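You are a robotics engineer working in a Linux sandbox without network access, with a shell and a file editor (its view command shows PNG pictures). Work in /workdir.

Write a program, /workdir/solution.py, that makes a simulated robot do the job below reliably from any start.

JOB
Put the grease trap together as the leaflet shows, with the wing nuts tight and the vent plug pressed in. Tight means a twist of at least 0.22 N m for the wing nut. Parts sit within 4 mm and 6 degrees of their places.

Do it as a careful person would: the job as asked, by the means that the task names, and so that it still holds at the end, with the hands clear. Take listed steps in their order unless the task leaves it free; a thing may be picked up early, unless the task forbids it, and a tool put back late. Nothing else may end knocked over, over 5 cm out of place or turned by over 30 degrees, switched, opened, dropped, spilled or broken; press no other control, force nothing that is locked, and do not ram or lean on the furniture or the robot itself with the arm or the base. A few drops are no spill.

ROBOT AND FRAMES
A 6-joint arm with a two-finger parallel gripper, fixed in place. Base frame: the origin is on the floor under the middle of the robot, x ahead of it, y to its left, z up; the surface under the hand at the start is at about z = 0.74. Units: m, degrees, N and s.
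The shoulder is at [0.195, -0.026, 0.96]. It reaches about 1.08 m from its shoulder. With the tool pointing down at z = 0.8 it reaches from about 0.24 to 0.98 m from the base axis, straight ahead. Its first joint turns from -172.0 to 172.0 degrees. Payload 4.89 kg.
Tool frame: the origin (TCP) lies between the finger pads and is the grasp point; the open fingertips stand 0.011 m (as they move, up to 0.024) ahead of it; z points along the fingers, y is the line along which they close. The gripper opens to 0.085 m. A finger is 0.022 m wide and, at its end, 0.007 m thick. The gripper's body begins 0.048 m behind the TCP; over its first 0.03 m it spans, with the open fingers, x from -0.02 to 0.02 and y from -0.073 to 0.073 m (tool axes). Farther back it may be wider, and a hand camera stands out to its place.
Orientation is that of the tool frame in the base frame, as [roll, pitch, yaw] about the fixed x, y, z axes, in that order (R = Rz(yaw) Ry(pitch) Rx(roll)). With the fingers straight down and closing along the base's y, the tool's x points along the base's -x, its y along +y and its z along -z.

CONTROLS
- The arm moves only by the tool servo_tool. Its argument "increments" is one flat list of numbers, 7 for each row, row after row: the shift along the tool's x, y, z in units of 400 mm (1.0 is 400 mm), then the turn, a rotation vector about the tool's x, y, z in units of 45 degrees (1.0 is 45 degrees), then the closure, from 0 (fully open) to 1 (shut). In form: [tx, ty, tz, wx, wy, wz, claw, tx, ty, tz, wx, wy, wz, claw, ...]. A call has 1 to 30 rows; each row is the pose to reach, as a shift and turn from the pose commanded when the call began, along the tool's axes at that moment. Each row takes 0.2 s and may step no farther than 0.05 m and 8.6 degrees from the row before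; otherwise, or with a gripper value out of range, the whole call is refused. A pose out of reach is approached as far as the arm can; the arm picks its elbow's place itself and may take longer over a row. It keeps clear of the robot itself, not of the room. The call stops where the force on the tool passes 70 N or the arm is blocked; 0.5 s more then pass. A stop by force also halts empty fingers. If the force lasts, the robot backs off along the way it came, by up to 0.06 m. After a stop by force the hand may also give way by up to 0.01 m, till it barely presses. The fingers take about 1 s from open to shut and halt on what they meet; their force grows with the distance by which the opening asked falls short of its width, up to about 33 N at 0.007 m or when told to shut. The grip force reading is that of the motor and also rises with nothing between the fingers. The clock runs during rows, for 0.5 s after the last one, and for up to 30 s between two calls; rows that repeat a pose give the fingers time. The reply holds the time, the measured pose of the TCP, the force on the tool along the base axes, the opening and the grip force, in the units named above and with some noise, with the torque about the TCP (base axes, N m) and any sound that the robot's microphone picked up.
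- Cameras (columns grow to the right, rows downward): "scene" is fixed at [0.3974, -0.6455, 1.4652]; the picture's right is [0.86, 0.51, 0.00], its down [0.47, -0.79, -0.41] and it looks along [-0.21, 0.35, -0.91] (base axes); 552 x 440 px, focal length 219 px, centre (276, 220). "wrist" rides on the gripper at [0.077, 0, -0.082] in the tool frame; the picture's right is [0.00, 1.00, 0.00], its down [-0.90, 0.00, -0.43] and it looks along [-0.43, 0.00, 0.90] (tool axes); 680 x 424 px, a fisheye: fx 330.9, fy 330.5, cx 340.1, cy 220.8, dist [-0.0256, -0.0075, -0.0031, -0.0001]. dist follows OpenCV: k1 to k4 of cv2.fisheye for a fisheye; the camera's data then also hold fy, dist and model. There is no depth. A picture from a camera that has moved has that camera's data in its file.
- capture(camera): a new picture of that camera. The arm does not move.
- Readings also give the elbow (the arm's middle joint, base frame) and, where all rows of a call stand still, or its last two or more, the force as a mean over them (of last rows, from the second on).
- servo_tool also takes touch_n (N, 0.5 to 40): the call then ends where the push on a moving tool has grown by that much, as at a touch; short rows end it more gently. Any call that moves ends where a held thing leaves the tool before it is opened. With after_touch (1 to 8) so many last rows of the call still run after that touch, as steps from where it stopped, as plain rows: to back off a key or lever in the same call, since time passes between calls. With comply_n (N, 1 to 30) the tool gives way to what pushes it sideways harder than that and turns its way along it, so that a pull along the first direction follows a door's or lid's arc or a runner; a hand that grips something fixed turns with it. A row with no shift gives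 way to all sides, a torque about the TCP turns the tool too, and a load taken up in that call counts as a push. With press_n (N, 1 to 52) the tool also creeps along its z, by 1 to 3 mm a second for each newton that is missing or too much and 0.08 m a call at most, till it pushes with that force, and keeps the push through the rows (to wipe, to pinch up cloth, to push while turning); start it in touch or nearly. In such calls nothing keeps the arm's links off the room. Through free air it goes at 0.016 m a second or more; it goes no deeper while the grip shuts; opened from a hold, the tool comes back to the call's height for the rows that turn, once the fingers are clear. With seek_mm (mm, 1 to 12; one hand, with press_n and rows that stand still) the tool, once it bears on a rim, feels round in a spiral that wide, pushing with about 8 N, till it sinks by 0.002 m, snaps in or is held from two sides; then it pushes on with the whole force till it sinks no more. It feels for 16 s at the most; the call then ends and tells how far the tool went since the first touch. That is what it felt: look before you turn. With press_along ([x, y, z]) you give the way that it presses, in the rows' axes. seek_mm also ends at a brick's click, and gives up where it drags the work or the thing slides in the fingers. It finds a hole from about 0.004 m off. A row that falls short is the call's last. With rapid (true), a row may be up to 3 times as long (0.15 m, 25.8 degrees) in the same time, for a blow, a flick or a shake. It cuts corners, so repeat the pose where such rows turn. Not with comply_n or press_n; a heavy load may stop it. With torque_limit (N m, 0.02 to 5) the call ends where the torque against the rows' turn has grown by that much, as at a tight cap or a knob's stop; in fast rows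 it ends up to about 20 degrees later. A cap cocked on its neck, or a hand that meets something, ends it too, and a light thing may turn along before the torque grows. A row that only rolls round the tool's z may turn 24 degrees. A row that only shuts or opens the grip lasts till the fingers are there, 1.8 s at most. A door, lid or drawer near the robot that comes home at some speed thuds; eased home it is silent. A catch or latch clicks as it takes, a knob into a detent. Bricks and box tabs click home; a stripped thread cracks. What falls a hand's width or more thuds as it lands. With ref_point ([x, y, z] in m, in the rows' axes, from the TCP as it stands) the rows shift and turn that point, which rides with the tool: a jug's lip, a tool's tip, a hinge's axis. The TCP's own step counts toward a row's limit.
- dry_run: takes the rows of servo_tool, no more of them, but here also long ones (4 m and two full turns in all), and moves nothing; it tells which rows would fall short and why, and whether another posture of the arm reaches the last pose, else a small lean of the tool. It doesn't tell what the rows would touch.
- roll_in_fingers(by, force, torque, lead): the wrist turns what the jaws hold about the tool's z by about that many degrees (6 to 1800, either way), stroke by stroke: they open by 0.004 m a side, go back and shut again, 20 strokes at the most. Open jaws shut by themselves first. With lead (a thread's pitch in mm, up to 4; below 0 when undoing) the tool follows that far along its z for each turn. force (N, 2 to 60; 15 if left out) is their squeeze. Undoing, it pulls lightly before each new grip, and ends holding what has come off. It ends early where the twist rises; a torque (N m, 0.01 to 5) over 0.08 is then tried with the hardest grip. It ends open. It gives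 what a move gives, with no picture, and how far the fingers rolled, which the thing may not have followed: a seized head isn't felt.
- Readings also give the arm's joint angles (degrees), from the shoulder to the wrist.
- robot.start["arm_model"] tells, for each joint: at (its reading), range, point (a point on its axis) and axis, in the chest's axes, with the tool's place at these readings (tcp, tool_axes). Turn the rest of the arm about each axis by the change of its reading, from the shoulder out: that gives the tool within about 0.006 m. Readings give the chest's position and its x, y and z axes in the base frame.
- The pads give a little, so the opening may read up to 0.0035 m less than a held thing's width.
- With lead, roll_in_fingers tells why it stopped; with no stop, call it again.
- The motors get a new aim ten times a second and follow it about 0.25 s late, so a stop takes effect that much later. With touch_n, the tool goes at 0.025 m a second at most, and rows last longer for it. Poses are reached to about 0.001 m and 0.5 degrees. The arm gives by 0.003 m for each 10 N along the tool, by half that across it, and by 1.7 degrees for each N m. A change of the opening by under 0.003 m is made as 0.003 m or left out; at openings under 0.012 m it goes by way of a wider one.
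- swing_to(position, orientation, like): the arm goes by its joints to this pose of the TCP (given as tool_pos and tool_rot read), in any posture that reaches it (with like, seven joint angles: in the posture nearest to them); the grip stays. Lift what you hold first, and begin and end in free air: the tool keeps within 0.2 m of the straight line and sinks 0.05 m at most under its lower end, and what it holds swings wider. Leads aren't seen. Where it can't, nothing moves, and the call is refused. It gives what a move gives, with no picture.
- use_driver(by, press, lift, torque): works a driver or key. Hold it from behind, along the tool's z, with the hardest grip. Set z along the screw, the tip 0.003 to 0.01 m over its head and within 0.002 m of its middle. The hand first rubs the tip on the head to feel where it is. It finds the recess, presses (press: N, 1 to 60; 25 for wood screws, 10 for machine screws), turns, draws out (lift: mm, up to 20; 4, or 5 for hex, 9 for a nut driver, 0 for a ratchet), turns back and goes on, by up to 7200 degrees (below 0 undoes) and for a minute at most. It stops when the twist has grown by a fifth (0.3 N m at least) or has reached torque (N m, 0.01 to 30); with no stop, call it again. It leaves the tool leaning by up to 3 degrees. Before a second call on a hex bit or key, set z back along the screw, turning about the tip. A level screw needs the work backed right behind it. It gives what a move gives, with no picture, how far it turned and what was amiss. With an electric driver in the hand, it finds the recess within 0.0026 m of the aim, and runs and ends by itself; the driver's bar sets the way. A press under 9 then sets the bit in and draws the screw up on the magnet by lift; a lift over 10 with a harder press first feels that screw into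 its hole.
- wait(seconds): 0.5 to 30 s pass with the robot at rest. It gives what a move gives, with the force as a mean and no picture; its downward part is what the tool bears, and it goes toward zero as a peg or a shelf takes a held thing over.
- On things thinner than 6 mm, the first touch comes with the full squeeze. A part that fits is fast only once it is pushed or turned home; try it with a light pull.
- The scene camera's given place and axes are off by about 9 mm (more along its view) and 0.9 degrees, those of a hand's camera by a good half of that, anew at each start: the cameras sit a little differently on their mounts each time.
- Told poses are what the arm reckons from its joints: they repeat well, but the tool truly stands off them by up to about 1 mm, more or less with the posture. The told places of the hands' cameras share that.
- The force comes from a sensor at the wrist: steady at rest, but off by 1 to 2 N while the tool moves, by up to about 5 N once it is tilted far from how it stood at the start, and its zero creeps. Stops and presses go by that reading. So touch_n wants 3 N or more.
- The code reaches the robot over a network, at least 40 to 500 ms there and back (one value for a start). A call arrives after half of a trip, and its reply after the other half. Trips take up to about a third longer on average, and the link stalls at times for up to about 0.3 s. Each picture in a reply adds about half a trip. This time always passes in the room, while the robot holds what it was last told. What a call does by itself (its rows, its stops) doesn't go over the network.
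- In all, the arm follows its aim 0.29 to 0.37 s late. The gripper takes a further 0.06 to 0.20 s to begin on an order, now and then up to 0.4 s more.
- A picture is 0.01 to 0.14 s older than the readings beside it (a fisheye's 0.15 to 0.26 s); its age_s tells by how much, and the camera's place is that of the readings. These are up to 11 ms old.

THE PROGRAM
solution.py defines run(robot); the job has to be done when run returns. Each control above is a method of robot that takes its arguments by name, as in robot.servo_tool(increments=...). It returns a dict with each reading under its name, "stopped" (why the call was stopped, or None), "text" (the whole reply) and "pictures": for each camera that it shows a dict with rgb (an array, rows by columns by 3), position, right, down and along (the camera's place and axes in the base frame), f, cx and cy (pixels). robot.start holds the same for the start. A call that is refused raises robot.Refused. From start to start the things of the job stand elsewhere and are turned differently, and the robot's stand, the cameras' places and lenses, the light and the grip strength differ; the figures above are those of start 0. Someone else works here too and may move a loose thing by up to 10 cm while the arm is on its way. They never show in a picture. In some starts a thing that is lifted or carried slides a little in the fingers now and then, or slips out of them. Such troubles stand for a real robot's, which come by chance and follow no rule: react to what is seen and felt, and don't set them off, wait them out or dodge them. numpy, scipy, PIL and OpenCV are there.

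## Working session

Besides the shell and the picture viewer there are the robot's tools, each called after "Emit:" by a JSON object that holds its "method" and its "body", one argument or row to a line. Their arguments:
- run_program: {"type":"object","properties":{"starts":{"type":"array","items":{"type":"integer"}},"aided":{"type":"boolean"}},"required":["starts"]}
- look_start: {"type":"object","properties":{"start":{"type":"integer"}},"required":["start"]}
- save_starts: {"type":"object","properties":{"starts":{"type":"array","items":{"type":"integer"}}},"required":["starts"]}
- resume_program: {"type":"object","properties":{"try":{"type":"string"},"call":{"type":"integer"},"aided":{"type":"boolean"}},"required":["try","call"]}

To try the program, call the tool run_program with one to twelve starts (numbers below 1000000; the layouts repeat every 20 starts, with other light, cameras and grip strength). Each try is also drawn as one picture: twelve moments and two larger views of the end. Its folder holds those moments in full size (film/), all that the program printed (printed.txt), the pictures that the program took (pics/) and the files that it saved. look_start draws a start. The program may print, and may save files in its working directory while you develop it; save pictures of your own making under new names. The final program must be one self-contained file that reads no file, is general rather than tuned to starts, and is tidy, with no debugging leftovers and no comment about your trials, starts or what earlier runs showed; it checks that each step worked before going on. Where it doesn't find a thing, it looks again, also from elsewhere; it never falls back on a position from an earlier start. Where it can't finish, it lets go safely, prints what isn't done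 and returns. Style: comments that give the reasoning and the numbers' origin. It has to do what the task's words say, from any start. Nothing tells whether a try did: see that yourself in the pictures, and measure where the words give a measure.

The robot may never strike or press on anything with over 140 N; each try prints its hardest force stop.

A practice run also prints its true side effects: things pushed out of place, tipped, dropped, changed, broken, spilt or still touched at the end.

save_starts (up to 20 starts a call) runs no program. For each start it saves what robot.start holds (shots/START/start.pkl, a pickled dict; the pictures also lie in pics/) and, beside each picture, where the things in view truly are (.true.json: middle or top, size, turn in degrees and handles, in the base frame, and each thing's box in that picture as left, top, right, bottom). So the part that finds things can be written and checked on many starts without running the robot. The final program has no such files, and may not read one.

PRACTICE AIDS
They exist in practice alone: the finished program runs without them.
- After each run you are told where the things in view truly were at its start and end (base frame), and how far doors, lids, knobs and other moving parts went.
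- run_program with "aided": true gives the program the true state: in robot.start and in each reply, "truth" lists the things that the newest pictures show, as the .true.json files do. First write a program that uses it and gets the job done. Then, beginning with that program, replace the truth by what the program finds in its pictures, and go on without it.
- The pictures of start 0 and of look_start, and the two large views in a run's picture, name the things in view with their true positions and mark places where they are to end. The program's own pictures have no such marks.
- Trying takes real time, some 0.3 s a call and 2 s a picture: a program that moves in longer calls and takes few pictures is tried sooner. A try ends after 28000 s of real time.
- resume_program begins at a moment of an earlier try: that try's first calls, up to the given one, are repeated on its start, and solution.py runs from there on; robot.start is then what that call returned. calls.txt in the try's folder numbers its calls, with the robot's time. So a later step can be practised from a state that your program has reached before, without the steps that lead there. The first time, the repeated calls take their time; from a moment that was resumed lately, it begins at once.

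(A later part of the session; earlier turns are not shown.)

View /workdir/v/a.png

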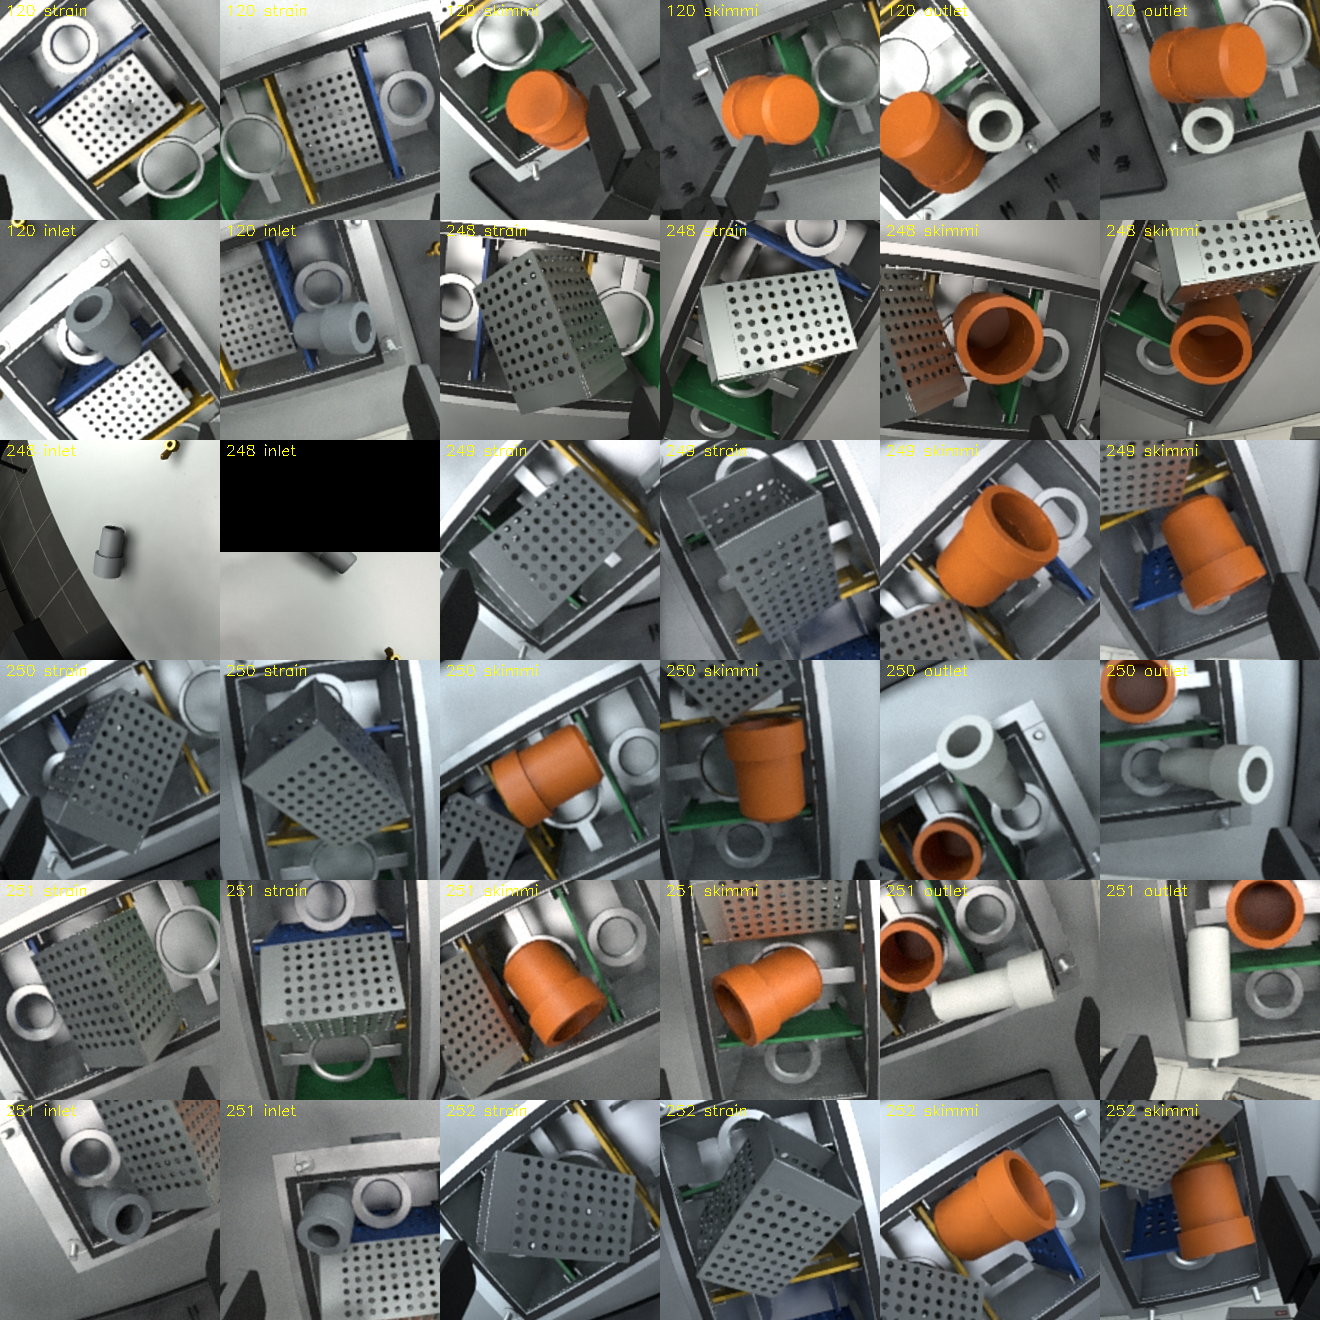

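```bash
cd /workdir/dev; ls; cat build.sh final.sh; ./final.sh /tmp/final.py; python3 unused.py /tmp/final.py; wc -l /tmp/final.py
```

```text
G10.pkl
build.sh
cl.py
dbg.py
e.py
e1.py
e10.py
e2.py
e3.py
e4.py
e5.py
e6.py
e7.py
e8.py
e9.py
ed.py
ev.sh
explib.py
fell.pkl
fellposes.pkl
final.sh
hd.py
intank.pkl
lg.py
m0.txt
m1.txt
mock.py
mounts.pkl
moved.py
old
ov.py
p1_geom.py
p2_view.py
p2b_search.py
p3_things.py
p4_arm.py
p5_find.py
p6_job.py
shots.py
show.py
strip.py
t1.py
t10.py
t11.py
t12.py
t13.py
t14.py
t15.py
t16.py
t17.py
t18.py
t19.py
t2.py
t20.py
t21.py
t22.py
t23.py
t24.py
t25.py
t26.py
t27.py
t28.py
t29.py
t3.py
t30.py
t31.py
t32.py
t33.py
t33h.py
t34.py
t35.py
t36.py
t37.py
t38.py
t39.py
t4.py
t40.py
t41.py
t42.py
t43.py
t44.py
t45.py
t46.py
t47.py
t48.py
t49.py
t5.py
t50.py
t51.py
t52.py
t53.py
t54.py
t55.py
t56.py
t6.py
t7.py
t8.py
t9.py
unused.py
vis.py
x1.py
x10.py
x2.py
x3.py
x4.py
x5.py
x6.py
x7.py
x8.py
x9.py
zm.py
#!/bin/bash
cd /workdir/dev; cat p1_geom.py p2_view.py p2b_search.py p3_things.py p4_arm.py p5_find.py p6_job.py $1 dbg.py > ../solution.py; python3 -m py_compile ../solution.py; python3 -m pyflakes ../solution.py 2>/dev/null
#!/bin/bash
cd /workdir/dev; cat p1_geom.py p2_view.py p2b_search.py p3_things.py p4_arm.py p5_find.py p6_job.py | grep -v '#DBG' > ${1:-../solution.py}; python3 -m py_compile ${1:-../solution.py}; python3 -m pyflakes ${1:-../solution.py} 2>/dev/null
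awk 'length>120 {print FNR": "length}' ${1:-../solution.py}; grep -n '_say\|_truth\|_spy\|_ps(' ${1:-../solution.py}; wc -l ${1:-../solution.py}
1786 /tmp/final.py
unused global run
1786 /tmp/final.py
```

```bash
sed -n 1,420p /tmp/final.py
```

```text
"""Puts the grease trap together in the leaflet's order: baffles, basket, cup, pipes, lid, wing nuts, vent plug.

Things are found by fitting models of their edges to the hand camera's pictures, after that camera's mount
has been corrected on the tank. Each part is measured again just before it is gripped, and once more in the
hand, together with the tank, just before it goes in. It is lowered by touch, and its height in its seat is
felt with the fingertips. A wing nut is turned till the wrist reads enough twist. After a slip or a miss,
the part is looked for anew and the step is taken up again.

Units are metres, degrees and newtons, unless a comment or the factor MM says otherwise.
"""

import copy
from contextlib import suppress
from itertools import combinations, cycle, product

import cv2
import numpy as np
from scipy.fft import fft2, ifft2, next_fast_len
from scipy.ndimage import map_coordinates
from scipy.optimize import least_squares
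from scipy.spatial.transform import Rotation

MM = 0.001
UP = np.array([0.0, 0.0, 1.0])


# ----------------------------------------------------------------------------------------------
# Poses and shapes
# ----------------------------------------------------------------------------------------------

def turn(x=0.0, y=0.0, z=0.0):
    """Rotation matrix from degrees about the fixed x, y and z axes, in that order."""
    return Rotation.from_euler("xyz", [x, y, z], degrees=True).as_matrix()


def spin(vector):
    """Rotation matrix from a rotation vector in radians."""
    return cv2.Rodrigues(np.asarray(vector, float))[0]


def spin_of(matrix):
    return Rotation.from_matrix(matrix).as_rotvec()


def wrap(angle, period=360.0):
    return (angle + period / 2) % period - period / 2


def unit(vector):
    return vector / (np.linalg.norm(vector, axis=-1, keepdims=True) + 1e-12)


class Pose:
    """A place and an orientation. a * b chains two poses; pose(points) maps points out of it."""

    def __init__(self, p=(0, 0, 0), R=None):
        self.p = np.array(p, float)
        self.R = np.eye(3) if R is None else np.array(R, float)

    def __call__(self, points):
        return np.asarray(points, float) @ self.R.T + self.p

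    def __mul__(self, other):
        return Pose(self(other.p), self.R @ other.R)

    def inverse(self):
        return Pose(-self.p @ self.R, self.R.T)

    def shifted(self, by):
        return Pose(self.p + by, self.R)

    def raised(self, by):
        return self.shifted(UP * by)

    def turned(self, degrees):
        """Turned about its own z."""
        return Pose(self.p, self.R @ turn(z=degrees))

    def at_height(self, z):
        return Pose([self.p[0], self.p[1], z], self.R)

    @property
    def yaw(self):
        return np.degrees(np.arctan2(self.R[1, 0], self.R[0, 0]))

    @property
    def tilt(self):
        return np.degrees(np.arccos(np.clip(self.R[2, 2], -1, 1)))


def upright(p, yaw=0.0):
    return Pose(p, turn(z=yaw))


def box(x, y, z):
    """Corners of a box, from (low, high) in mm along each axis."""
    return np.array([(a, b, c) for a in x for b in y for c in z], float) * MM


def drum(radius, z, sides=24):
    """Corners of an upright cylinder, from its radius and (low, high) in mm."""
    a = np.arange(sides) * 2 * np.pi / sides
    return np.array([(radius * np.cos(t), radius * np.sin(t), h) for h in z for t in a]) * MM


class Edges:
    """Points along edges, with their directions. Outlines run counter-clockwise seen from above;
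    sign is +1 where the outside is the brighter side, -1 where it is darker, 0 where it may be either."""

    def __init__(self, points, along, sign):
        self.points, self.along = np.reshape(points, (-1, 3)), np.reshape(along, (-1, 3))
        self.sign = np.broadcast_to(sign, len(self.points)).astype(float)

    def __add__(self, other):
        return Edges(np.vstack([self.points, other.points]), np.vstack([self.along, other.along]),
                     np.r_[self.sign, other.sign])

    def where(self, keep):
        return Edges(self.points[keep], self.along[keep], self.sign[keep])


NO_EDGES = Edges([], [], 0)


def line(a, b, sign, step):
    count = max(1, int(round(np.linalg.norm(b - a) / step)))
    share = (np.arange(count) + 0.5) / count
    return Edges(a + share[:, None] * (b - a), np.tile(unit(b - a), (count, 1)), sign)


def rectangle(half_x, half_y, z, sign, step=4):
    corners = np.array([(half_x, -half_y, z), (half_x, half_y, z), (-half_x, half_y, z), (-half_x, -half_y, z)]) * MM
    return sum((line(corners[i - 1], corners[i], sign, step * MM) for i in range(4)), NO_EDGES)


def circle(x, y, z, radius, sign, count=32):
    a = np.arange(count) * 2 * np.pi / count
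    points = np.c_[x + radius * np.cos(a), y + radius * np.sin(a), np.full(count, z)] * MM
    return Edges(points, np.c_[-np.sin(a), np.cos(a), 0 * a], sign)


def blocked(eye, points, boxes, margin):
    """Whether the sight line from eye to each point passes through one of the axis-parallel boxes."""
    ray = points - eye
    ray = np.where(np.abs(ray) < 1e-9, 1e-9, ray)
    hit = np.zeros(len(points), bool)
    for corners in boxes:
        a, b = (corners.min(0) - margin - eye) / ray, (corners.max(0) + margin - eye) / ray
        enter, leave = np.minimum(a, b).max(1), np.maximum(a, b).min(1)
        hit |= (enter < leave) & (enter < 1) & (leave > 0)
    return hit


# ----------------------------------------------------------------------------------------------
# The hand and the arm's reach
# ----------------------------------------------------------------------------------------------

FULL_OPENING = 0.085
HAND_CAMERA = np.array([0.077, 0.0, -0.082])       # place and axis in the tool frame, from the data sheet
CAMERA_AXIS = np.array([-0.43, 0.0, 0.903])
FINGERS_DOWN = np.diag([-1.0, 1.0, -1.0])


def hand_rotation(yaw, pitch=0.0):
    """Fingers down, with the hand camera looking toward yaw; at a pitch of -25 it looks straight down."""
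    return turn(y=-pitch, z=yaw) @ FINGERS_DOWN


def hand_yaw(R):
    return np.degrees(np.arctan2(-R[0, 1], R[1, 1]))


def finger_reach(opening):
    """How far the fingertips stand ahead of the TCP. They swing on 57 mm links, which gives
    the data sheet's 11 mm when open and 24 mm when shut."""
    return np.sqrt(0.0572 ** 2 - (opening / 2 - 0.0049) ** 2) - 0.0328


def pinch(point, width, yaw, pitch):
    """The tool's pose for a grip of that width on the point, which comes to lie 7 mm up the pads."""
    R = hand_rotation(yaw, pitch)
    return Pose(point - R[:, 2] * (finger_reach(width) - 7 * MM), R)


def finger_boxes(opening):
    """Pads, finger backs and knuckles as boxes in the tool frame."""
    y, tip = opening / 2 / MM, finger_reach(opening) / MM
    one = [box((-11, 11), (y, y + 7.5), (tip - 38, tip)),
           box((-8, 8), (y + 7, y + 13), (tip - 38, tip - 16)),
           box((-19, 19), (y - 1, y + 18), (tip - 62, tip - 37)),
           box((-14, 14), (y + 10, y + 33), (tip - 62, tip - 30)),
           box((-20, 20), (min(y - 1, 12), max(y + 33, 65)), (-100, -36 - 0.1 * y))]
    return one + [corners * [1, -1, 1] for corners in one]


def hand_points(opening):
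    """Points along the hand's outer edges, 6 mm apart: fingers, round body, the block on its back, camera."""
    points = [drum(39, np.arange(-150, -60, 10))]
    block, camera = box((-60, -30), (-22, 22), (-120, -70)), box((30, 104), (-25, 25), (-125, -66))
    for corners in finger_boxes(opening) + [block, camera]:
        points.append(corners)
        points += [line(a, b, 0, 6 * MM).points for a, b in combinations(corners, 2) if (a != b).sum() == 1]
    return np.vstack(points)


def gap(points, pose, corners):
    """The least distance from the points to the block under a thing's top (negative inside it)."""
    local = pose.inverse()(points)
    out = np.maximum(local - corners.max(0), (corners.min(0) - local) * [1, 1, 0] - UP)
    return (np.linalg.norm(np.maximum(out, 0), axis=1) + np.minimum(out.max(1), 0)).min()


# The arm, from its model: the first joint's axis at shoulder height, the wrist's offsets and,
# a little short of the 0.817 m of the straight arm, the farthest that the wrist is asked to go.
SHOULDER = np.array([0.06, 0.0, 0.96])
WRIST_BACK, WRIST_SIDE, WRIST_OUT = 0.242, 0.134, 0.100
WRIST_GIRTH = 0.065      # how far the housings stand out around the wrist's joints
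STRETCH = 0.803
WRIST_RANGE = 168        # the last joint stops at 175 degrees
# The scene camera's mast stands 0.22 m from the first joint's axis, on the right. Beyond
# this heading the forearm meets it, unless the arm is stretched enough to keep the elbow outside it.
MAST_HEADING, MAST_STRETCH = -106, 0.72


def wrist_joints(hand):
    """For a pose of the tool: the places of the wrist's three bends, from the hand inward, and the arm's heading."""
    first = hand([0, 0, -WRIST_BACK])
    x, y, _ = first - SHOULDER
    heading = np.arctan2(y, x) - np.arcsin(min(1.0, WRIST_SIDE / np.hypot(x, y)))
    left = np.array([-np.sin(heading), np.cos(heading), 0])
    second = first - WRIST_OUT * unit(np.cross(hand.R[:, 2], left))
    return np.array([first, second, second - WRIST_SIDE * left]), np.degrees(heading)


def posture(hand):
    """For a pose of the tool: how far the arm is stretched, its heading, and the last joint's angle."""
    (first, second, third), heading = wrist_joints(hand)
    x, y, _ = (first - second) @ hand.R
    return np.linalg.norm(third - SHOULDER), heading, np.degrees(np.arctan2(y, -x))


def wrist_angle(hand):
    return posture(hand)[2]


def within_reach(hand):
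    """The pose, drawn in toward the robot as far as need be."""
    for _ in range(3):
        stretch, heading, _ = posture(hand)
        hand = hand.shifted(turn(z=heading) @ [min(0.0, STRETCH - stretch), 0, 0])
    return hand


def viewpoint(target, distance, yaw, pitch):
    """A pose from which the hand camera looks at the target, with the yaw eased off the wrist's stop."""
    for _ in range(2):
        R = hand_rotation(yaw, pitch)
        hand = Pose(target - R @ (HAND_CAMERA + distance * CAMERA_AXIS), R)
        angle = wrist_angle(hand)
        yaw += angle - np.clip(angle, 5 - WRIST_RANGE, WRIST_RANGE - 5)
    return hand


# ----------------------------------------------------------------------------------------------
# Pictures
# ----------------------------------------------------------------------------------------------

# Middle hue and half width of each paint, in degrees, after white balance.
HUES = {"red": (0, 11), "orange": (21, 11), "yellow": (44, 12), "brass": (43, 16), "green": (138, 35),
        "blue": (219, 20)}


class View:
    """One picture with its camera. mount is the hand camera's correction (shift and rotation vector
    in its own axes); all of that camera's views share the one array."""

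    def __init__(self, picture, mount=None, tool=None, opening=FULL_OPENING):
        self.picture, self.tool = picture, tool
        self.screens = {"fingers": (tool, finger_boxes(opening))} if tool else {}
        self.mount = np.zeros(6) if mount is None else mount
        u, _, vt = np.linalg.svd(np.stack([picture["right"], picture["down"], picture["along"]], 1))
        self.told = Pose(picture["position"], u @ vt)
        self.fisheye = picture.get("model") == "fisheye"
        self.focal = np.array([picture["f"], picture.get("fy", picture["f"])])
        self.centre = np.array([picture["cx"], picture["cy"]]) - 0.5
        self.size = np.array(picture["rgb"].shape[1::-1])
        self.channels = {}

    @property
    def camera(self):
        return self.told * Pose(self.mount[:3], spin(self.mount[3:]))

    def bend(self, angle):
        k, a2 = self.picture["dist"], angle * angle
        return angle * (1 + a2 * (k[0] + a2 * (k[1] + a2 * (k[2] + a2 * k[3]))))

    def project(self, points):
        q = self.camera.inverse()(points)
        if self.fisheye:
            r = np.hypot(q[..., 0], q[..., 1]) + 1e-12
            scale = self.bend(np.minimum(np.arctan2(r, q[..., 2]), 1.5)) / r
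        else:
            scale = 1 / np.maximum(q[..., 2], 1e-3)
        return q[..., :2] * scale[..., None] * self.focal + self.centre

    def shows(self, points, margin=1.5 * MM):
        """Whether points lie in the picture (the fisheye's is a disc) and aren't behind a screen."""
        pixels = self.project(points)
        inside = ((pixels > 3) & (pixels < self.size - 4)).all(1)
        if self.fisheye:
            inside &= np.linalg.norm(pixels - self.centre, axis=1) < 0.47 * self.size[0]
        for pose, boxes in self.screens.values():
            back = pose.inverse()
            inside &= ~blocked(back(self.camera.p), back(points), boxes, margin)
        return inside

    def behind(self, **screens):
        """This view, less what lies behind these screens. Each is a pose and some boxes in its frame."""
        view = copy.copy(self)
        view.screens = {**self.screens, **screens}
        return view

    def balanced(self):
        """The picture without its colour cast. Most of the room is grey, so the median tint is the cast."""
        if "rgb" not in self.channels:
            rgb = cv2.GaussianBlur(self.picture["rgb"].astype(np.float32), (0, 0), 0.7)
            mid = rgb[(rgb.min(2) > 35) & (rgb.max(2) < 235)]
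            tint = np.median(mid / mid.mean(1, keepdims=True), 0) if len(mid) > 100 else np.ones(3)
            self.channels["rgb"] = (rgb / tint).astype(np.float32)
        return self.channels["rgb"]

    def channel(self, name):
        """The brightness for "grey"; for a paint's name, how strongly each pixel is coloured with it.
        That strength mixes linearly in the blur, so its steepest step lies on the true contour."""
        if name not in self.channels:
            if name == "grey":
                image = cv2.GaussianBlur(self.picture["rgb"].astype(np.float32).mean(2), (0, 0), 0.6)
            else:
                hue, saturation, value = cv2.split(cv2.cvtColor(self.balanced(), cv2.COLOR_RGB2HSV))
                middle, width = HUES[name]
                near = np.clip((1.5 * width - np.abs(wrap(hue - middle))) / (0.5 * width), 0, 1)
                image = near * saturation * value
            self.channels[name] = image.astype(np.float32)
        return self.channels[name]

    def sample(self, image, points):
        return map_coordinates(image, self.project(points).T[::-1], order=1)


def silhouette(eye, pose, solids, step):
    """The outer contour of a union of convex solids as it is seen from eye, in the thing's own frame."""
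    eye = pose.inverse()(eye)
    ahead = unit(np.vstack(solids).mean(0) - eye)
    right = unit(np.cross(ahead, np.eye(3)[np.argmin(np.abs(ahead))]))
    frame = np.stack([right, np.cross(right, ahead)], 1)

    def flat(points):
        return ((points - eye) @ frame / np.maximum((points - eye) @ ahead, 1e-3)[:, None] * 1000).astype(np.float32)

    orders = [cv2.convexHull(flat(s), returnPoints=False)[:, 0] for s in solids]
    hulls = [flat(s)[order] for s, order in zip(solids, orders)]
    contour = NO_EDGES
    for i, (solid, order) in enumerate(zip(solids, orders)):
        edges = sum((line(solid[a], solid[b], -1, step) for a, b in zip(np.roll(order, 1), order)), NO_EDGES)
        for j, hull in enumerate(hulls):
            if j != i:
                edges = edges.where([cv2.pointPolygonTest(hull, (float(u), float(v)), True) < -2
                                     for u, v in flat(edges.points)])
        contour += edges
    return contour


class Trace:
    """A model's edges in one view, each matched with the steepest step within reach pixels across it."""

    def __init__(self, view, pose, edges, channel, reach):
        self.view = view
        edges = edges.where(view.shows(pose(edges.points)))
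        self.edges = edges
        points = pose(edges.points)
        at = view.project(points)
        along = unit(view.project(points + 1e-4 * edges.along @ pose.R.T) - at)
        self.across = np.c_[-along[:, 1], along[:, 0]]
        offsets = np.arange(-reach - 1, reach + 1.01, 0.5)
        grid = (at[:, None, None] + offsets[None, :, None, None] * self.across[:, None, None]
                + np.array([-1, 0, 1])[None, None, :, None] * along[:, None, None])
        profile = map_coordinates(view.channel(channel), [grid[..., 1], grid[..., 0]], order=1, mode="nearest").mean(2)
        slope, offsets = profile[:, 2:] - profile[:, :-2], offsets[1:-1]
        slope = np.where(edges.sign[:, None] == 0, np.abs(slope), slope * edges.sign[:, None])
        peak = np.zeros_like(slope)
        peak[:, 1:-1] = (slope[:, 1:-1] >= slope[:, :-2]) & (slope[:, 1:-1] > slope[:, 2:])
        # The root and the fall-off let a fair step near the model win over a glaring one farther off.
        merit = peak * np.sqrt(np.maximum(slope, 0)) * (1 - 0.5 * (offsets / (reach + 1)) ** 2)
        k, i = np.clip(merit.argmax(1), 1, len(offsets) - 2), np.arange(len(at))
        before, top, after = slope[i, k - 1], slope[i, k], slope[i, k + 1]
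        shift = np.clip(0.25 * (before - after) / np.minimum(before - 2 * top + after, -1e-6), -0.5, 0.5)
        self.found = at + (offsets[k] + shift)[:, None] * self.across
        self.weight = np.clip((top - 2.0) / 4.0, 0, 1) * peak[i, k]      # steps under 2 grey levels are grain

    def misses(self, pose):
        return ((self.view.project(pose(self.edges.points)) - self.found) * self.across).sum(1)


class Fit:
    """A fitted pose. support is the share of the visible edge points that lie on an edge of the picture."""

    def __init__(self, pose, agree):
        self.pose, self.count, self.support = pose, len(agree), agree.sum() / max(len(agree), 1)


def fit_edges(views, thing, pose, leeway, reaches, calibrate=False):
    """Moves a thing's model till its edges lie on those in the pictures (robust Gauss-Newton).
    leeway: how far it may be off along and about its own x, y, z (mm, degrees). reaches: the search
    width in pixels of each round. With calibrate, the hand camera's mount is fitted as well."""
    mount = views[0].mount
    start = mount.copy()
    # The seventh unknown is the blur's bias: it moves every edge toward its dark side by part of a pixel.
    scale = np.r_[np.array(leeway[:3]) * MM, np.radians(leeway[3:]), 0.3]
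    if calibrate:
        scale = np.r_[scale, [8 * MM] * 3, [np.radians(0.9)] * 3]      # the data sheet's mount errors
```

```bash
sed -n 420,820p /tmp/final.py
```

```text
        scale = np.r_[scale, [8 * MM] * 3, [np.radians(0.9)] * 3]      # the data sheet's mount errors
    free = np.flatnonzero(scale)
    x = np.zeros(len(scale))

    def placed(x):
        if calibrate:
            mount[:] = x[7:] * scale[7:] + start
        return pose * Pose(x[:3] * scale[:3], spin(x[3:6] * scale[3:6]))

    def misses(x):
        now = placed(x)
        return np.concatenate([t.misses(now) + t.edges.sign * x[6] * -scale[6] for t in traces])

    for reach in reaches:
        now = placed(x)
        traces = [Trace(view, now, edges, channel, reach) for view in views
                  for edges, channel in thing.outlines(view, now)]
        weight = np.concatenate([t.weight for t in traces])
        for _ in range(4):
            miss = misses(x)
            slopes = np.stack([(misses(x + 1e-3 * np.eye(len(x))[k]) - miss) / 1e-3 for k in free], 1)
            # Neighbouring points share their errors, so each counts as if it were good to 1 pixel only.
            w = weight / (1 + (miss / max(0.5, reach / 4)) ** 2)
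            x[free] -= np.linalg.solve(slopes.T * w @ slopes + np.eye(len(free)), slopes.T * w @ miss + x[free])
    return Fit(placed(x), (np.abs(misses(x)) < 1.0) & (weight > 0.2))


def edge_field(views, grid, z, channel, power):
    """The direction in which a channel rises, as complex numbers on a level grid, averaged over the
    views. Only what truly lies at that level falls on the same cell in all of them. With power 2
    the angle is doubled, which makes a step up and a step down count alike."""
    points = np.dstack([grid, np.full(grid.shape[:2], z)])
    total, count = 0, 0
    for view in views:
        pixels = view.project(points).astype(np.float32)
        image = cv2.GaussianBlur(cv2.remap(view.channel(channel), pixels, None, cv2.INTER_LINEAR), (0, 0), 0.8)
        slope = (cv2.Sobel(image, -1, 1, 0) + 1j * cv2.Sobel(image, -1, 0, 1)) / 8
        seen = view.shows(points[::3, ::3].reshape(-1, 3), 5 * MM).reshape(points[::3, ::3].shape[:2])
        seen = cv2.resize(seen.astype(np.float32), slope.shape, interpolation=cv2.INTER_LINEAR) > 0.99
        total, count = total + seen * (slope / (np.abs(slope) + 2.5)) ** power, count + seen
    return (total / np.maximum(count, min(2, len(views)))).astype(np.complex64)


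def candidates(views, thing, middle, span, most):
    """The upright poses, within span of middle and at its level, whose cues match the views best."""
    size = np.abs(thing.corners[:, :2]).max()
    cell = np.clip(size / 12, 1.5 * MM, 3 * MM)
    n = next_fast_len(int(2 * (span + size) / cell))
    steps = (np.arange(n) - n // 2) * cell
    grid = np.dstack(np.meshgrid(steps, steps)) + middle[:2]
    groups = []
    for edges, channel in thing.cues:
        for z, power in {(p[2], 1 if s else 2) for p, s in zip(edges.points, edges.sign)}:
            part = edges.where((edges.points[:, 2] == z) & ((edges.sign == 0) == (power == 2)))
            outward = (part.along[:, 1] - 1j * part.along[:, 0]) * np.where(part.sign, part.sign, 1)
            field = fft2(edge_field(views, grid, middle[2] + z, channel, power))
            groups.append((field, (part.points[:, 0] + 1j * part.points[:, 1]) / cell, outward, power))
    best, best_yaw = np.full((n, n), -np.inf), np.zeros((n, n))
    for yaw in np.arange(0, max(thing.period, 1), np.degrees(1.5 * cell / size)):
        turned, spectrum = np.exp(1j * np.radians(yaw)), 0
        for field, places, outward, power in groups:
            kernel = np.zeros((n, n), np.complex64)
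            at = np.round(places * turned)
            np.add.at(kernel, (at.imag.astype(int), at.real.astype(int)), (outward * turned) ** power)
            spectrum = spectrum + field * np.conj(fft2(kernel))
        score = ifft2(spectrum).real / sum(len(group[1]) for group in groups)
        best_yaw[score > best] = yaw
        best = np.maximum(best, score)
    best[np.linalg.norm(grid - middle[:2], axis=2) > span] = 0
    found = []
    while len(found) < most and best.max() > 0.15:
        peak = np.unravel_index(best.argmax(), best.shape)
        found.append(upright([*grid[peak], middle[2]], best_yaw[peak]))
        best[np.linalg.norm(grid - grid[peak], axis=2) < max(0.5 * size, 15 * MM)] = 0
    return found


# ----------------------------------------------------------------------------------------------
# The kit. Sizes are in mm, measured on the parts; each frame has z up and its origin on the top face.
# ----------------------------------------------------------------------------------------------

TABLE = 0.740
TRAY = TABLE + 4 * MM
TRAY_RIM = TABLE + 16 * MM
TIPPED = 20      # a part that leans by more than this doesn't stand on its foot


class Thing:
    """solids: its convex pieces. marks: edges of its top side that show in brightness. paint: its
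    colour, if its contour shows by that. period: the turn after which it looks the same (0: round).
    cues: the level outlines to search for, each with its channel."""

    def __init__(self, name, solids, marks=NO_EDGES, paint=None, period=360, cues=None):
        self.name, self.solids, self.marks, self.paint, self.period = name, solids, marks, paint, period
        self.cues = cues or [(marks, "grey")]
        self.corners = np.vstack(solids)
        self.height = -self.corners[:, 2].min()
        self.top = self.corners[:, 2].max()
        self.size = np.abs(self.corners[:, :2]).max()

    def outlines(self, view, pose):
        found = [(self.marks, "grey")] if len(self.marks.points) else []
        if self.paint:
            found.append((silhouette(view.camera.p, pose, self.solids, min(3 * MM, self.size / 10)), self.paint))
        return found


class Part(Thing):
    """A thing that is put in. The fingers close along its y."""

    def handled(self, width, opening, grip_z, rim, slack=16, push=8, stand=None, leeway=(6, 6, 3, 0, 0, 6),
                doubt=0.6, falls=()):
        """width: what the fingers close on; opening: theirs around it; grip_z: the level of the grip.
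        rim: the level, in the tank's frame, at which its foot meets the narrowest place. slack: how far
        from its seat it may seem to be when it is let go. push: the newtons that seat it. stand: its
        origin's height over a tray. leeway: how far off a guess of its pose may be (mm along, degrees
        about its axes). doubt: a fit with less support than this is not the part. falls: the tilts at
        which its shape lets it come to rest once it has tipped over."""
        self.width, self.opening, self.grip_z = width * MM, opening * MM, grip_z * MM
        self.rim, self.slack = rim * MM, slack * MM
        self.level = TRAY + (self.height if stand is None else stand * MM)
        self.leeway = (*leeway[:5], leeway[5] if self.period else 0)
        self.push, self.doubt = push, doubt
        self.long = max(self.height, self.size) > 40 * MM
        self.inside, self.fallen = Pose(), [Fallen(self, tilt) for tilt in falls]
        return self

    def grasp(self, pitch=0):
        """The tool's pose in the part's frame."""
        return pinch(UP * self.grip_z, self.width, 0, pitch)

    def tipping(self):
        """The tilt at which it falls over, for a centre of mass at 0.6 of its height."""
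        foot = self.corners[self.corners[:, 2] == -self.height]
        return np.degrees(np.arctan2(foot[:, 1].max(), 0.6 * (self.height + self.top)))


class Fallen(Thing):
    """A part that has tipped over about its x, on a tray or on the table. inside is its pose in this upright frame."""

    def __init__(self, part, tilt):
        self.inside = Pose(R=turn(x=tilt)) * Pose(UP * (part.height - part.top) / 2)
        solids = [self.inside(solid) for solid in part.solids]
        self.step = min(3 * MM, part.size / 10)
        plan = silhouette(0.4 * UP, Pose(), solids, self.step)
        plan = Edges(plan.points * [1, 1, 0], unit(plan.along * [1, 1, 0]), -1 if part.paint else 0)
        super().__init__(part.name, solids, paint=part.paint, cues=[(plan, part.paint or "grey")])
        self.level, self.doubt = (TRAY + TABLE) / 2 + self.height, 0.6
        self.leeway = 6, 6, 5, 15, 15 * bool(part.period), 15      # it may be propped on a rim or a peg

    def outlines(self, view, pose):
        contour = silhouette(view.camera.p, pose, self.solids, self.step) + self.marks
        return [(contour, self.paint) if self.paint else (Edges(contour.points, contour.along, 0), "grey")]


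class Held:
    """A part as the hand camera sees it between the fingers. It can only slide in the pads' plane,
    so of its contour only what runs across that plane is telling."""

    def __init__(self, part):
        self.part = part

    def outlines(self, view, pose):
        part = self.part
        if part is LID:      # its ends lie outside the picture
            return part.outlines(view, pose)
        contour = silhouette(view.camera.p, pose, part.solids, min(MM, part.width / 8))
        ends = contour.where(np.abs(contour.along[:, 1]) > 0.6)
        return [(ends, part.paint) if part.paint else (Edges(ends.points, ends.along, 0), "grey"), (part.marks, "grey")]


def baffle(colour, gaps):
    """gaps: the levels between which the middle of its face is cut out or has holes."""
    top_edge = line(np.array([-53.5, 0, 0]) * MM, np.array([53.5, 0, 0]) * MM, 0, 3 * MM)
    plate = box((-53.5, 53.5), (-1.5, 1.5), (-95, 0))
    part = Part(colour + " baffle", [plate], NO_EDGES, colour, 180, [(top_edge, colour)])
    part.gaps = np.array([(x, 0, z) for x in range(-36, 37, 3) for z in range(*gaps, 2)]) * MM
    return part.handled(3, 20, -14, rim=0, leeway=(6, 6, 1, 2, 0, 6))


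def on_edge(quarters):
    """A baffle that stands with so many quarter turns in its own plane: its pose over the middle
    of its foot, and the corner of its top that lies toward x."""
    half_length, half_height = (47.5, 53.5) if quarters % 2 else (53.5, 47.5)
    pose = Pose(UP * half_height * MM, turn(y=90 * quarters)) * Pose(UP * 47.5 * MM)
    return pose, np.array([half_length, 0, 2 * half_height]) * MM


def tube(name, head, bore, head_height, shank, height, paint=None):
    rings = circle(0, 0, 0, head, -1) + circle(0, 0, 0, bore, 1)
    cues = [(rings, "grey")] + ([(circle(0, 0, 0, head, -1), paint)] if paint else [])
    return Part(name, [drum(head, (-head_height, 0)), drum(shank, (-height, -head_height))], rings, paint, 0, cues)


def wing(side):
    outline = [(5, -9), (15.5, -5), (18, 6), (14, 10), (6, 0)]
    return np.array([(side * x, y, z) for x, z in outline for y in (-1.8, 1.8)]) * MM


def at(x, y, z, yaw=0):
    return upright(np.array([x, y, z]) * MM, yaw)


# The tank's origin is in the middle of the gasket's top, 113 mm over the table; x points to the outlet.
TANK_TOP = TABLE + 113 * MM
STUD_TOP, LID_TOP = 19, 3.5
STUDS = [(138, 48), (-138, -48), (138, -48), (-138, 48)]      # crosswise, so that the lid is drawn down evenly
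GASKET = rectangle(131, 64, 0, 1)
WALLS = [box((-152, 152), (56 * s, 72 * s), (-113, 0)) for s in (1, -1)]
WALLS += [box((123 * s, 152 * s), (-72, 72), (-113, 0)) for s in (1, -1)]
WALLS += [box((x - 3, x + 3), (y - 3, y + 3), (0, STUD_TOP)) for x, y in STUDS]
HULL = [box((-126, 126), (-59, 59), (-113, 0)), box((-152, 152), (-72, 72), (-4, 0))]      # its body and its flange
TANK = Thing("tank", WALLS, GASKET, period=180, cues=[(GASKET + rectangle(148, 72, 0, 0, 8), "grey")])
# Only the cup's ring, which is off the middle, tells the empty tank's ends apart.
CUP_RING = Thing("cup ring", WALLS, circle(36, 0, -33.5, 29.5, 0, 48) + circle(36, 0, -33.5, 25.5, 0, 48))

BAFFLES = BLUE, YELLOW, GREEN = baffle("blue", (-90, -69)), baffle("yellow", (-39, -24)), baffle("green", (-91, -76))
BASKET = Part("strainer basket", [box((-28, 28), (-28, 28), (-90, 0))],
              rectangle(28, 28, 0, -1) + rectangle(26, 26, 0, 1), None, 90,
              [(rectangle(29, 29, 0, -1) + rectangle(25, 25, 0, 1), "grey")])
BASKET.handled(56, 70, -8, rim=-55, doubt=0.7, falls=[90])
LYING_BASKET = BASKET.fallen[0]      # it shows best by the side that faces up
LYING_BASKET.marks = rectangle(28, 45, 28, 0, 2)
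LYING_BASKET.cues, LYING_BASKET.doubt = [(LYING_BASKET.marks, "grey")], 0.75
CUP = tube("skimming cup", 27.5, 21.3, 20, 23.5, 65, "orange").handled(55, 70, -7, rim=-30, falls=[66, 85, 104])
INLET = tube("inlet pipe", 18, 10.6, 24, 13.5, 54).handled(35, 50, -10, rim=-30, doubt=0.7, falls=[90])
OUTLET = tube("outlet pipe", 18, 10.6, 24, 13.5, 84).handled(35, 50, -10, rim=-30, doubt=0.7, falls=[86])

# The lid's origin is in the middle of its plate; x points to the vent. It may lie aslant on its tray's rails.
VENT = Thing("vent", [drum(11.5, (0, 8))], circle(85, 0, 8, 7.1, 1, 24))
PLATE = rectangle(148, 72, 0, 0, 6)
LID = Part("lid", [box((-148, 148), (-72, 72), (-3, 0)), box((-43, 43), (-8, 8), (20, 31))],
           sum((circle(x, y, 0, 4.1, 1, 10) for x, y in STUDS), PLATE), None, 180,
           [(PLATE + rectangle(43, 8, 29, 1), "grey")])
LID.handled(16, 35, 19, rim=STUD_TOP, slack=4, stand=9, leeway=(6, 6, 5, 4, 4, 4), doubt=0.4)

# Seen from close over the closed tank, the lid's ends are out of the picture, and only the vent fixes it lengthwise.
CLOSED_TANK = Thing("closed tank", LID.solids, LID.marks + VENT.marks, cues=LID.cues + VENT.cues)
ON_LID = TANK_TOP + LID_TOP * MM
BAFFLE_TOPS = TANK_TOP - 8.5 * MM

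# A nut's origin is on top of its hub, with x along the wings, which rise 10 mm above it. Held by the
# hub, it stays in line with the tool, and once the hub slips the pads drive the wings.
NUT = Part("wing nut", [drum(6.5, (-11, 0), 16), wing(1), wing(-1)], circle(0, 0, 0, 3.3, 1, 14), "brass", 180,
           [(rectangle(18, 3, 0, -1, 2) + circle(0, 0, 0, 6.5, -1, 16), "brass")])
NUT.handled(13, 30, 0, rim=STUD_TOP, slack=3.5, stand=10, leeway=(5, 5, 3, 0, 0, 15), doubt=0.46,
            falls=[50, 90, 117, 140])
PITCH, THREAD = 1 * MM, 7 * MM      # the thread's lead, and the nut's way on it down to the lid
WINGS = 46 * MM                     # the opening at which the fingers swing past the wings
WING_THICKNESS = 3.6 * MM

# The plug is a push fit, and those take 24 N at most.
PLUG = Part("vent plug", [drum(12, (-14, 0)), drum(6.5, (-24, -14))], NO_EDGES, "red", 0,
            [(circle(0, 0, 0, 12, -1), "red")])
PLUG.handled(24, 44, -2, rim=STUD_TOP, slack=3, push=28, stand=26, falls=[60, 90, 180])

# The leaflet's steps 2 to 8, with each part's seat in the tank's frame. Within a step the nearer
# part on the tray comes first. A nut's seat is where it rests on the start of the thread.
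STEPS = [(YELLOW, at(-3, 0, -8.5, 90)), (GREEN, at(75, 0, -8.5, 90)), (BLUE, at(-75, 0, -8.5, 90)),
         (BASKET, at(-39, 0, -13.5)), (CUP, at(36, 0, -13)), (OUTLET, at(102, 0, -9.5)), (INLET, at(-102, 0, -9.5)),
         (LID, at(0, 0, LID_TOP)), *[(NUT, at(x, y, 21)) for x, y in STUDS], (PLUG, at(85, 0, 26))]


# ----------------------------------------------------------------------------------------------
# Moving
# ----------------------------------------------------------------------------------------------

TOUCH = 5      # newtons; the sensor is off by up to 2 while the tool moves


class Trouble(Exception):
    """A step didn't work."""


class Missing(Trouble):
    """A thing isn't to be seen anywhere, or can't be got at."""


class Stopped(Trouble):
    """A move through free air ended early."""


class Astray(Trouble):
    """A part that was let go doesn't sit right. pose is where it is, if that is known."""

    def __init__(self, why, pose):
        super().__init__(why)
        self.pose = pose


def spread(mm, degrees):
    """The covariance of a pose's shift and turn."""
    return np.diag(np.r_[np.broadcast_to(mm, 3) * MM, np.radians([degrees] * 3)] ** 2)


class Arm:
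    """Moves the tool to poses in the base frame and keeps the latest readings."""

    def __init__(self, robot):
        self.robot, self.mount = robot, np.zeros(6)
        self.note(robot.start)
        self.lens = self.pose.inverse() * View(robot.start["pictures"]["wrist"]).told
        # Rows count from the commanded pose. That isn't told, so it is estimated; doubt is its covariance.
        self.aim, self.doubt = self.pose, spread(0.5, 0.2)
        self.claw = float(np.clip(1 - self.opening / FULL_OPENING, 0, 1))

    def note(self, reply):
        self.reply = reply
        self.pose = Pose(reply["tool_pos"], turn(*reply["tool_rot"]))
        self.opening = reply["gripper_width"]
        self.force, self.twist = np.array(reply.get("mean force", reply["ft_force"])), reply["moment"][2]

    def send(self, poses, claws=None, **options):
        """Runs through the poses, 30 rows a call. Returns why it stopped early, or None."""
        claws = claws or [self.claw] * len(poses)
        for first in range(0, len(poses), 30):
            start, rows = self.aim, []
            for pose, self.claw in zip(poses[first:first + 30], claws[first:]):
                step = start.inverse() * pose
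                rows += [*step.p / 0.4, *np.degrees(spin_of(step.R)) / 45, self.claw]
            self.note(self.robot.servo_tool(increments=[float(v) for v in rows], **options))
            stopped = self.reply["stopped"] or self.reply.get("out of reach, approached as far as the arm can")
            if "seek_mm" in options or (stopped and "row's line" not in self.reply["text"]):
                # The command is reset to where the tool was at the stop, which it may have left since.
                self.aim, self.doubt = self.pose, spread(3, 3)
            elif stopped or "press_n" in options:
                pose = min(poses, key=lambda row: abs(row.p[2] - self.pose.p[2])) if stopped else pose
                self.aim, self.doubt = pose.at_height(self.pose.p[2]), self.doubt + spread((0.5, 0.5, 3), 0)
            else:
                self.aim = pose
            lever = np.eye(6)      # an error in the turn becomes one in place as the tool travels
            lever[:3, 3:] = np.cross(np.eye(3), self.aim.p - start.p).T
            self.doubt = lever @ self.doubt @ lever.T
            if stopped:
                return stopped
        if not options and len(poses) > 1 and poses[-1] is poses[-2]:
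            self.learn()
        return None

    def learn(self):
        """A Kalman step: at rest the tool stands within about 0.6 mm and 0.3 degrees of the command."""
        if np.linalg.norm(self.pose.p - self.aim.p) > 4 * MM:      # then the estimate was worse than it seemed
            self.doubt = self.doubt + spread(10, 1)
        gain = self.doubt @ np.linalg.inv(self.doubt + spread(0.6, 0.3))
        fix = gain @ np.r_[self.pose.p - self.aim.p, spin_of(self.pose.R @ self.aim.R.T)]
        self.aim = Pose(self.aim.p + fix[:3], spin(fix[3:]) @ self.aim.R)
        self.doubt = self.doubt - gain @ self.doubt

    def path(self, goals, step=0.04, start=None):
        """Rows along straight lines through the goals, with a half step at both ends of each leg."""
        start = start or self.aim
        poses = [within_reach(start)]
        for goal in goals:
            shift, rotation = goal.p - start.p, spin_of(goal.R @ start.R.T)
            count = int(np.ceil(max(np.linalg.norm(shift) / step, np.degrees(np.linalg.norm(rotation)) / 8) - 1e-6))
            shares = np.r_[(np.arange(count) + 0.5) / count, 1] if count > 1 else [1] * count
            for share in shares:
                pose = within_reach(Pose(start.p + share * shift, spin(share * rotation) @ start.R))
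                if np.linalg.norm(pose.p - poses[-1].p) > 0.049:
                    poses.append(Pose((pose.p + poses[-1].p) / 2, pose.R))
                poses.append(pose)
            start = goal
        return poses[1:] or poses

    def run(self, poses, claws=None):
        """Through free air, where any stop is a trouble."""
        stopped = self.send(poses, claws)
        if stopped:
            raise Stopped(f"the arm was stopped: {stopped}")

    def move(self, *goals, step=0.04):
        poses = self.path(goals, step)
        self.run(poses + poses[-1:] * 2)

    def travel(self, goal, height, opening=None):
        """Up to the height, across and down to the goal. The hand turns in the sense that doesn't take
        the last joint past its stop, and the fingers move to the opening only up there, in free air."""
        start = self.aim
        (_, heading, angle), (_, end_heading, end_angle) = posture(start), posture(goal)
        yaw, end_yaw = hand_yaw(start.R), hand_yaw(goal.R)
        sweep = angle - end_angle + wrap(end_heading - heading)
        sweep += wrap(end_yaw - yaw - sweep)
        lean, end_lean = turn(z=-yaw) @ start.R, turn(z=-end_yaw) @ goal.R
        a, b = start.at_height(max(start.p[2], height)), goal.at_height(max(goal.p[2], height))
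        legs = int(abs(sweep) // 120) + 1
        way = [Pose(a.p + s * (b.p - a.p), turn(z=yaw + s * sweep) @ spin(s * spin_of(end_lean @ lean.T)) @ lean)
               for s in np.arange(1, legs + 1) / legs]
        over = self.path([a, *way])
        down = self.path([goal], start=over[-1])
        claw = self.claw if opening is None else 1 - opening / FULL_OPENING
        self.run(over + over[-1:] + down + down[-1:] * 2, [self.claw] * len(over) + [claw] * (len(down) + 3))

    def swing_off_mast(self):
        """If the arm starts by the mast, it leaves by its first joint alone, in arcs of 5 degrees."""
        for _ in range(int(np.ceil((MAST_HEADING + 5 - posture(self.aim)[1]) / 5))):
            self.move(upright(SHOULDER, 5) * Pose(-SHOULDER) * self.aim)

    def descend(self, goal, step=3 * MM):
        """Straight down to the goal; says whether it ended early, at a touch. The stop comes 0.3 s
        late and the arm gives 0.3 mm a newton, so at 3 mm a row the force peaks near 20 N."""
        return self.send(self.path([goal], step, goal.at_height(self.aim.p[2])), touch_n=TOUCH) is not None
```

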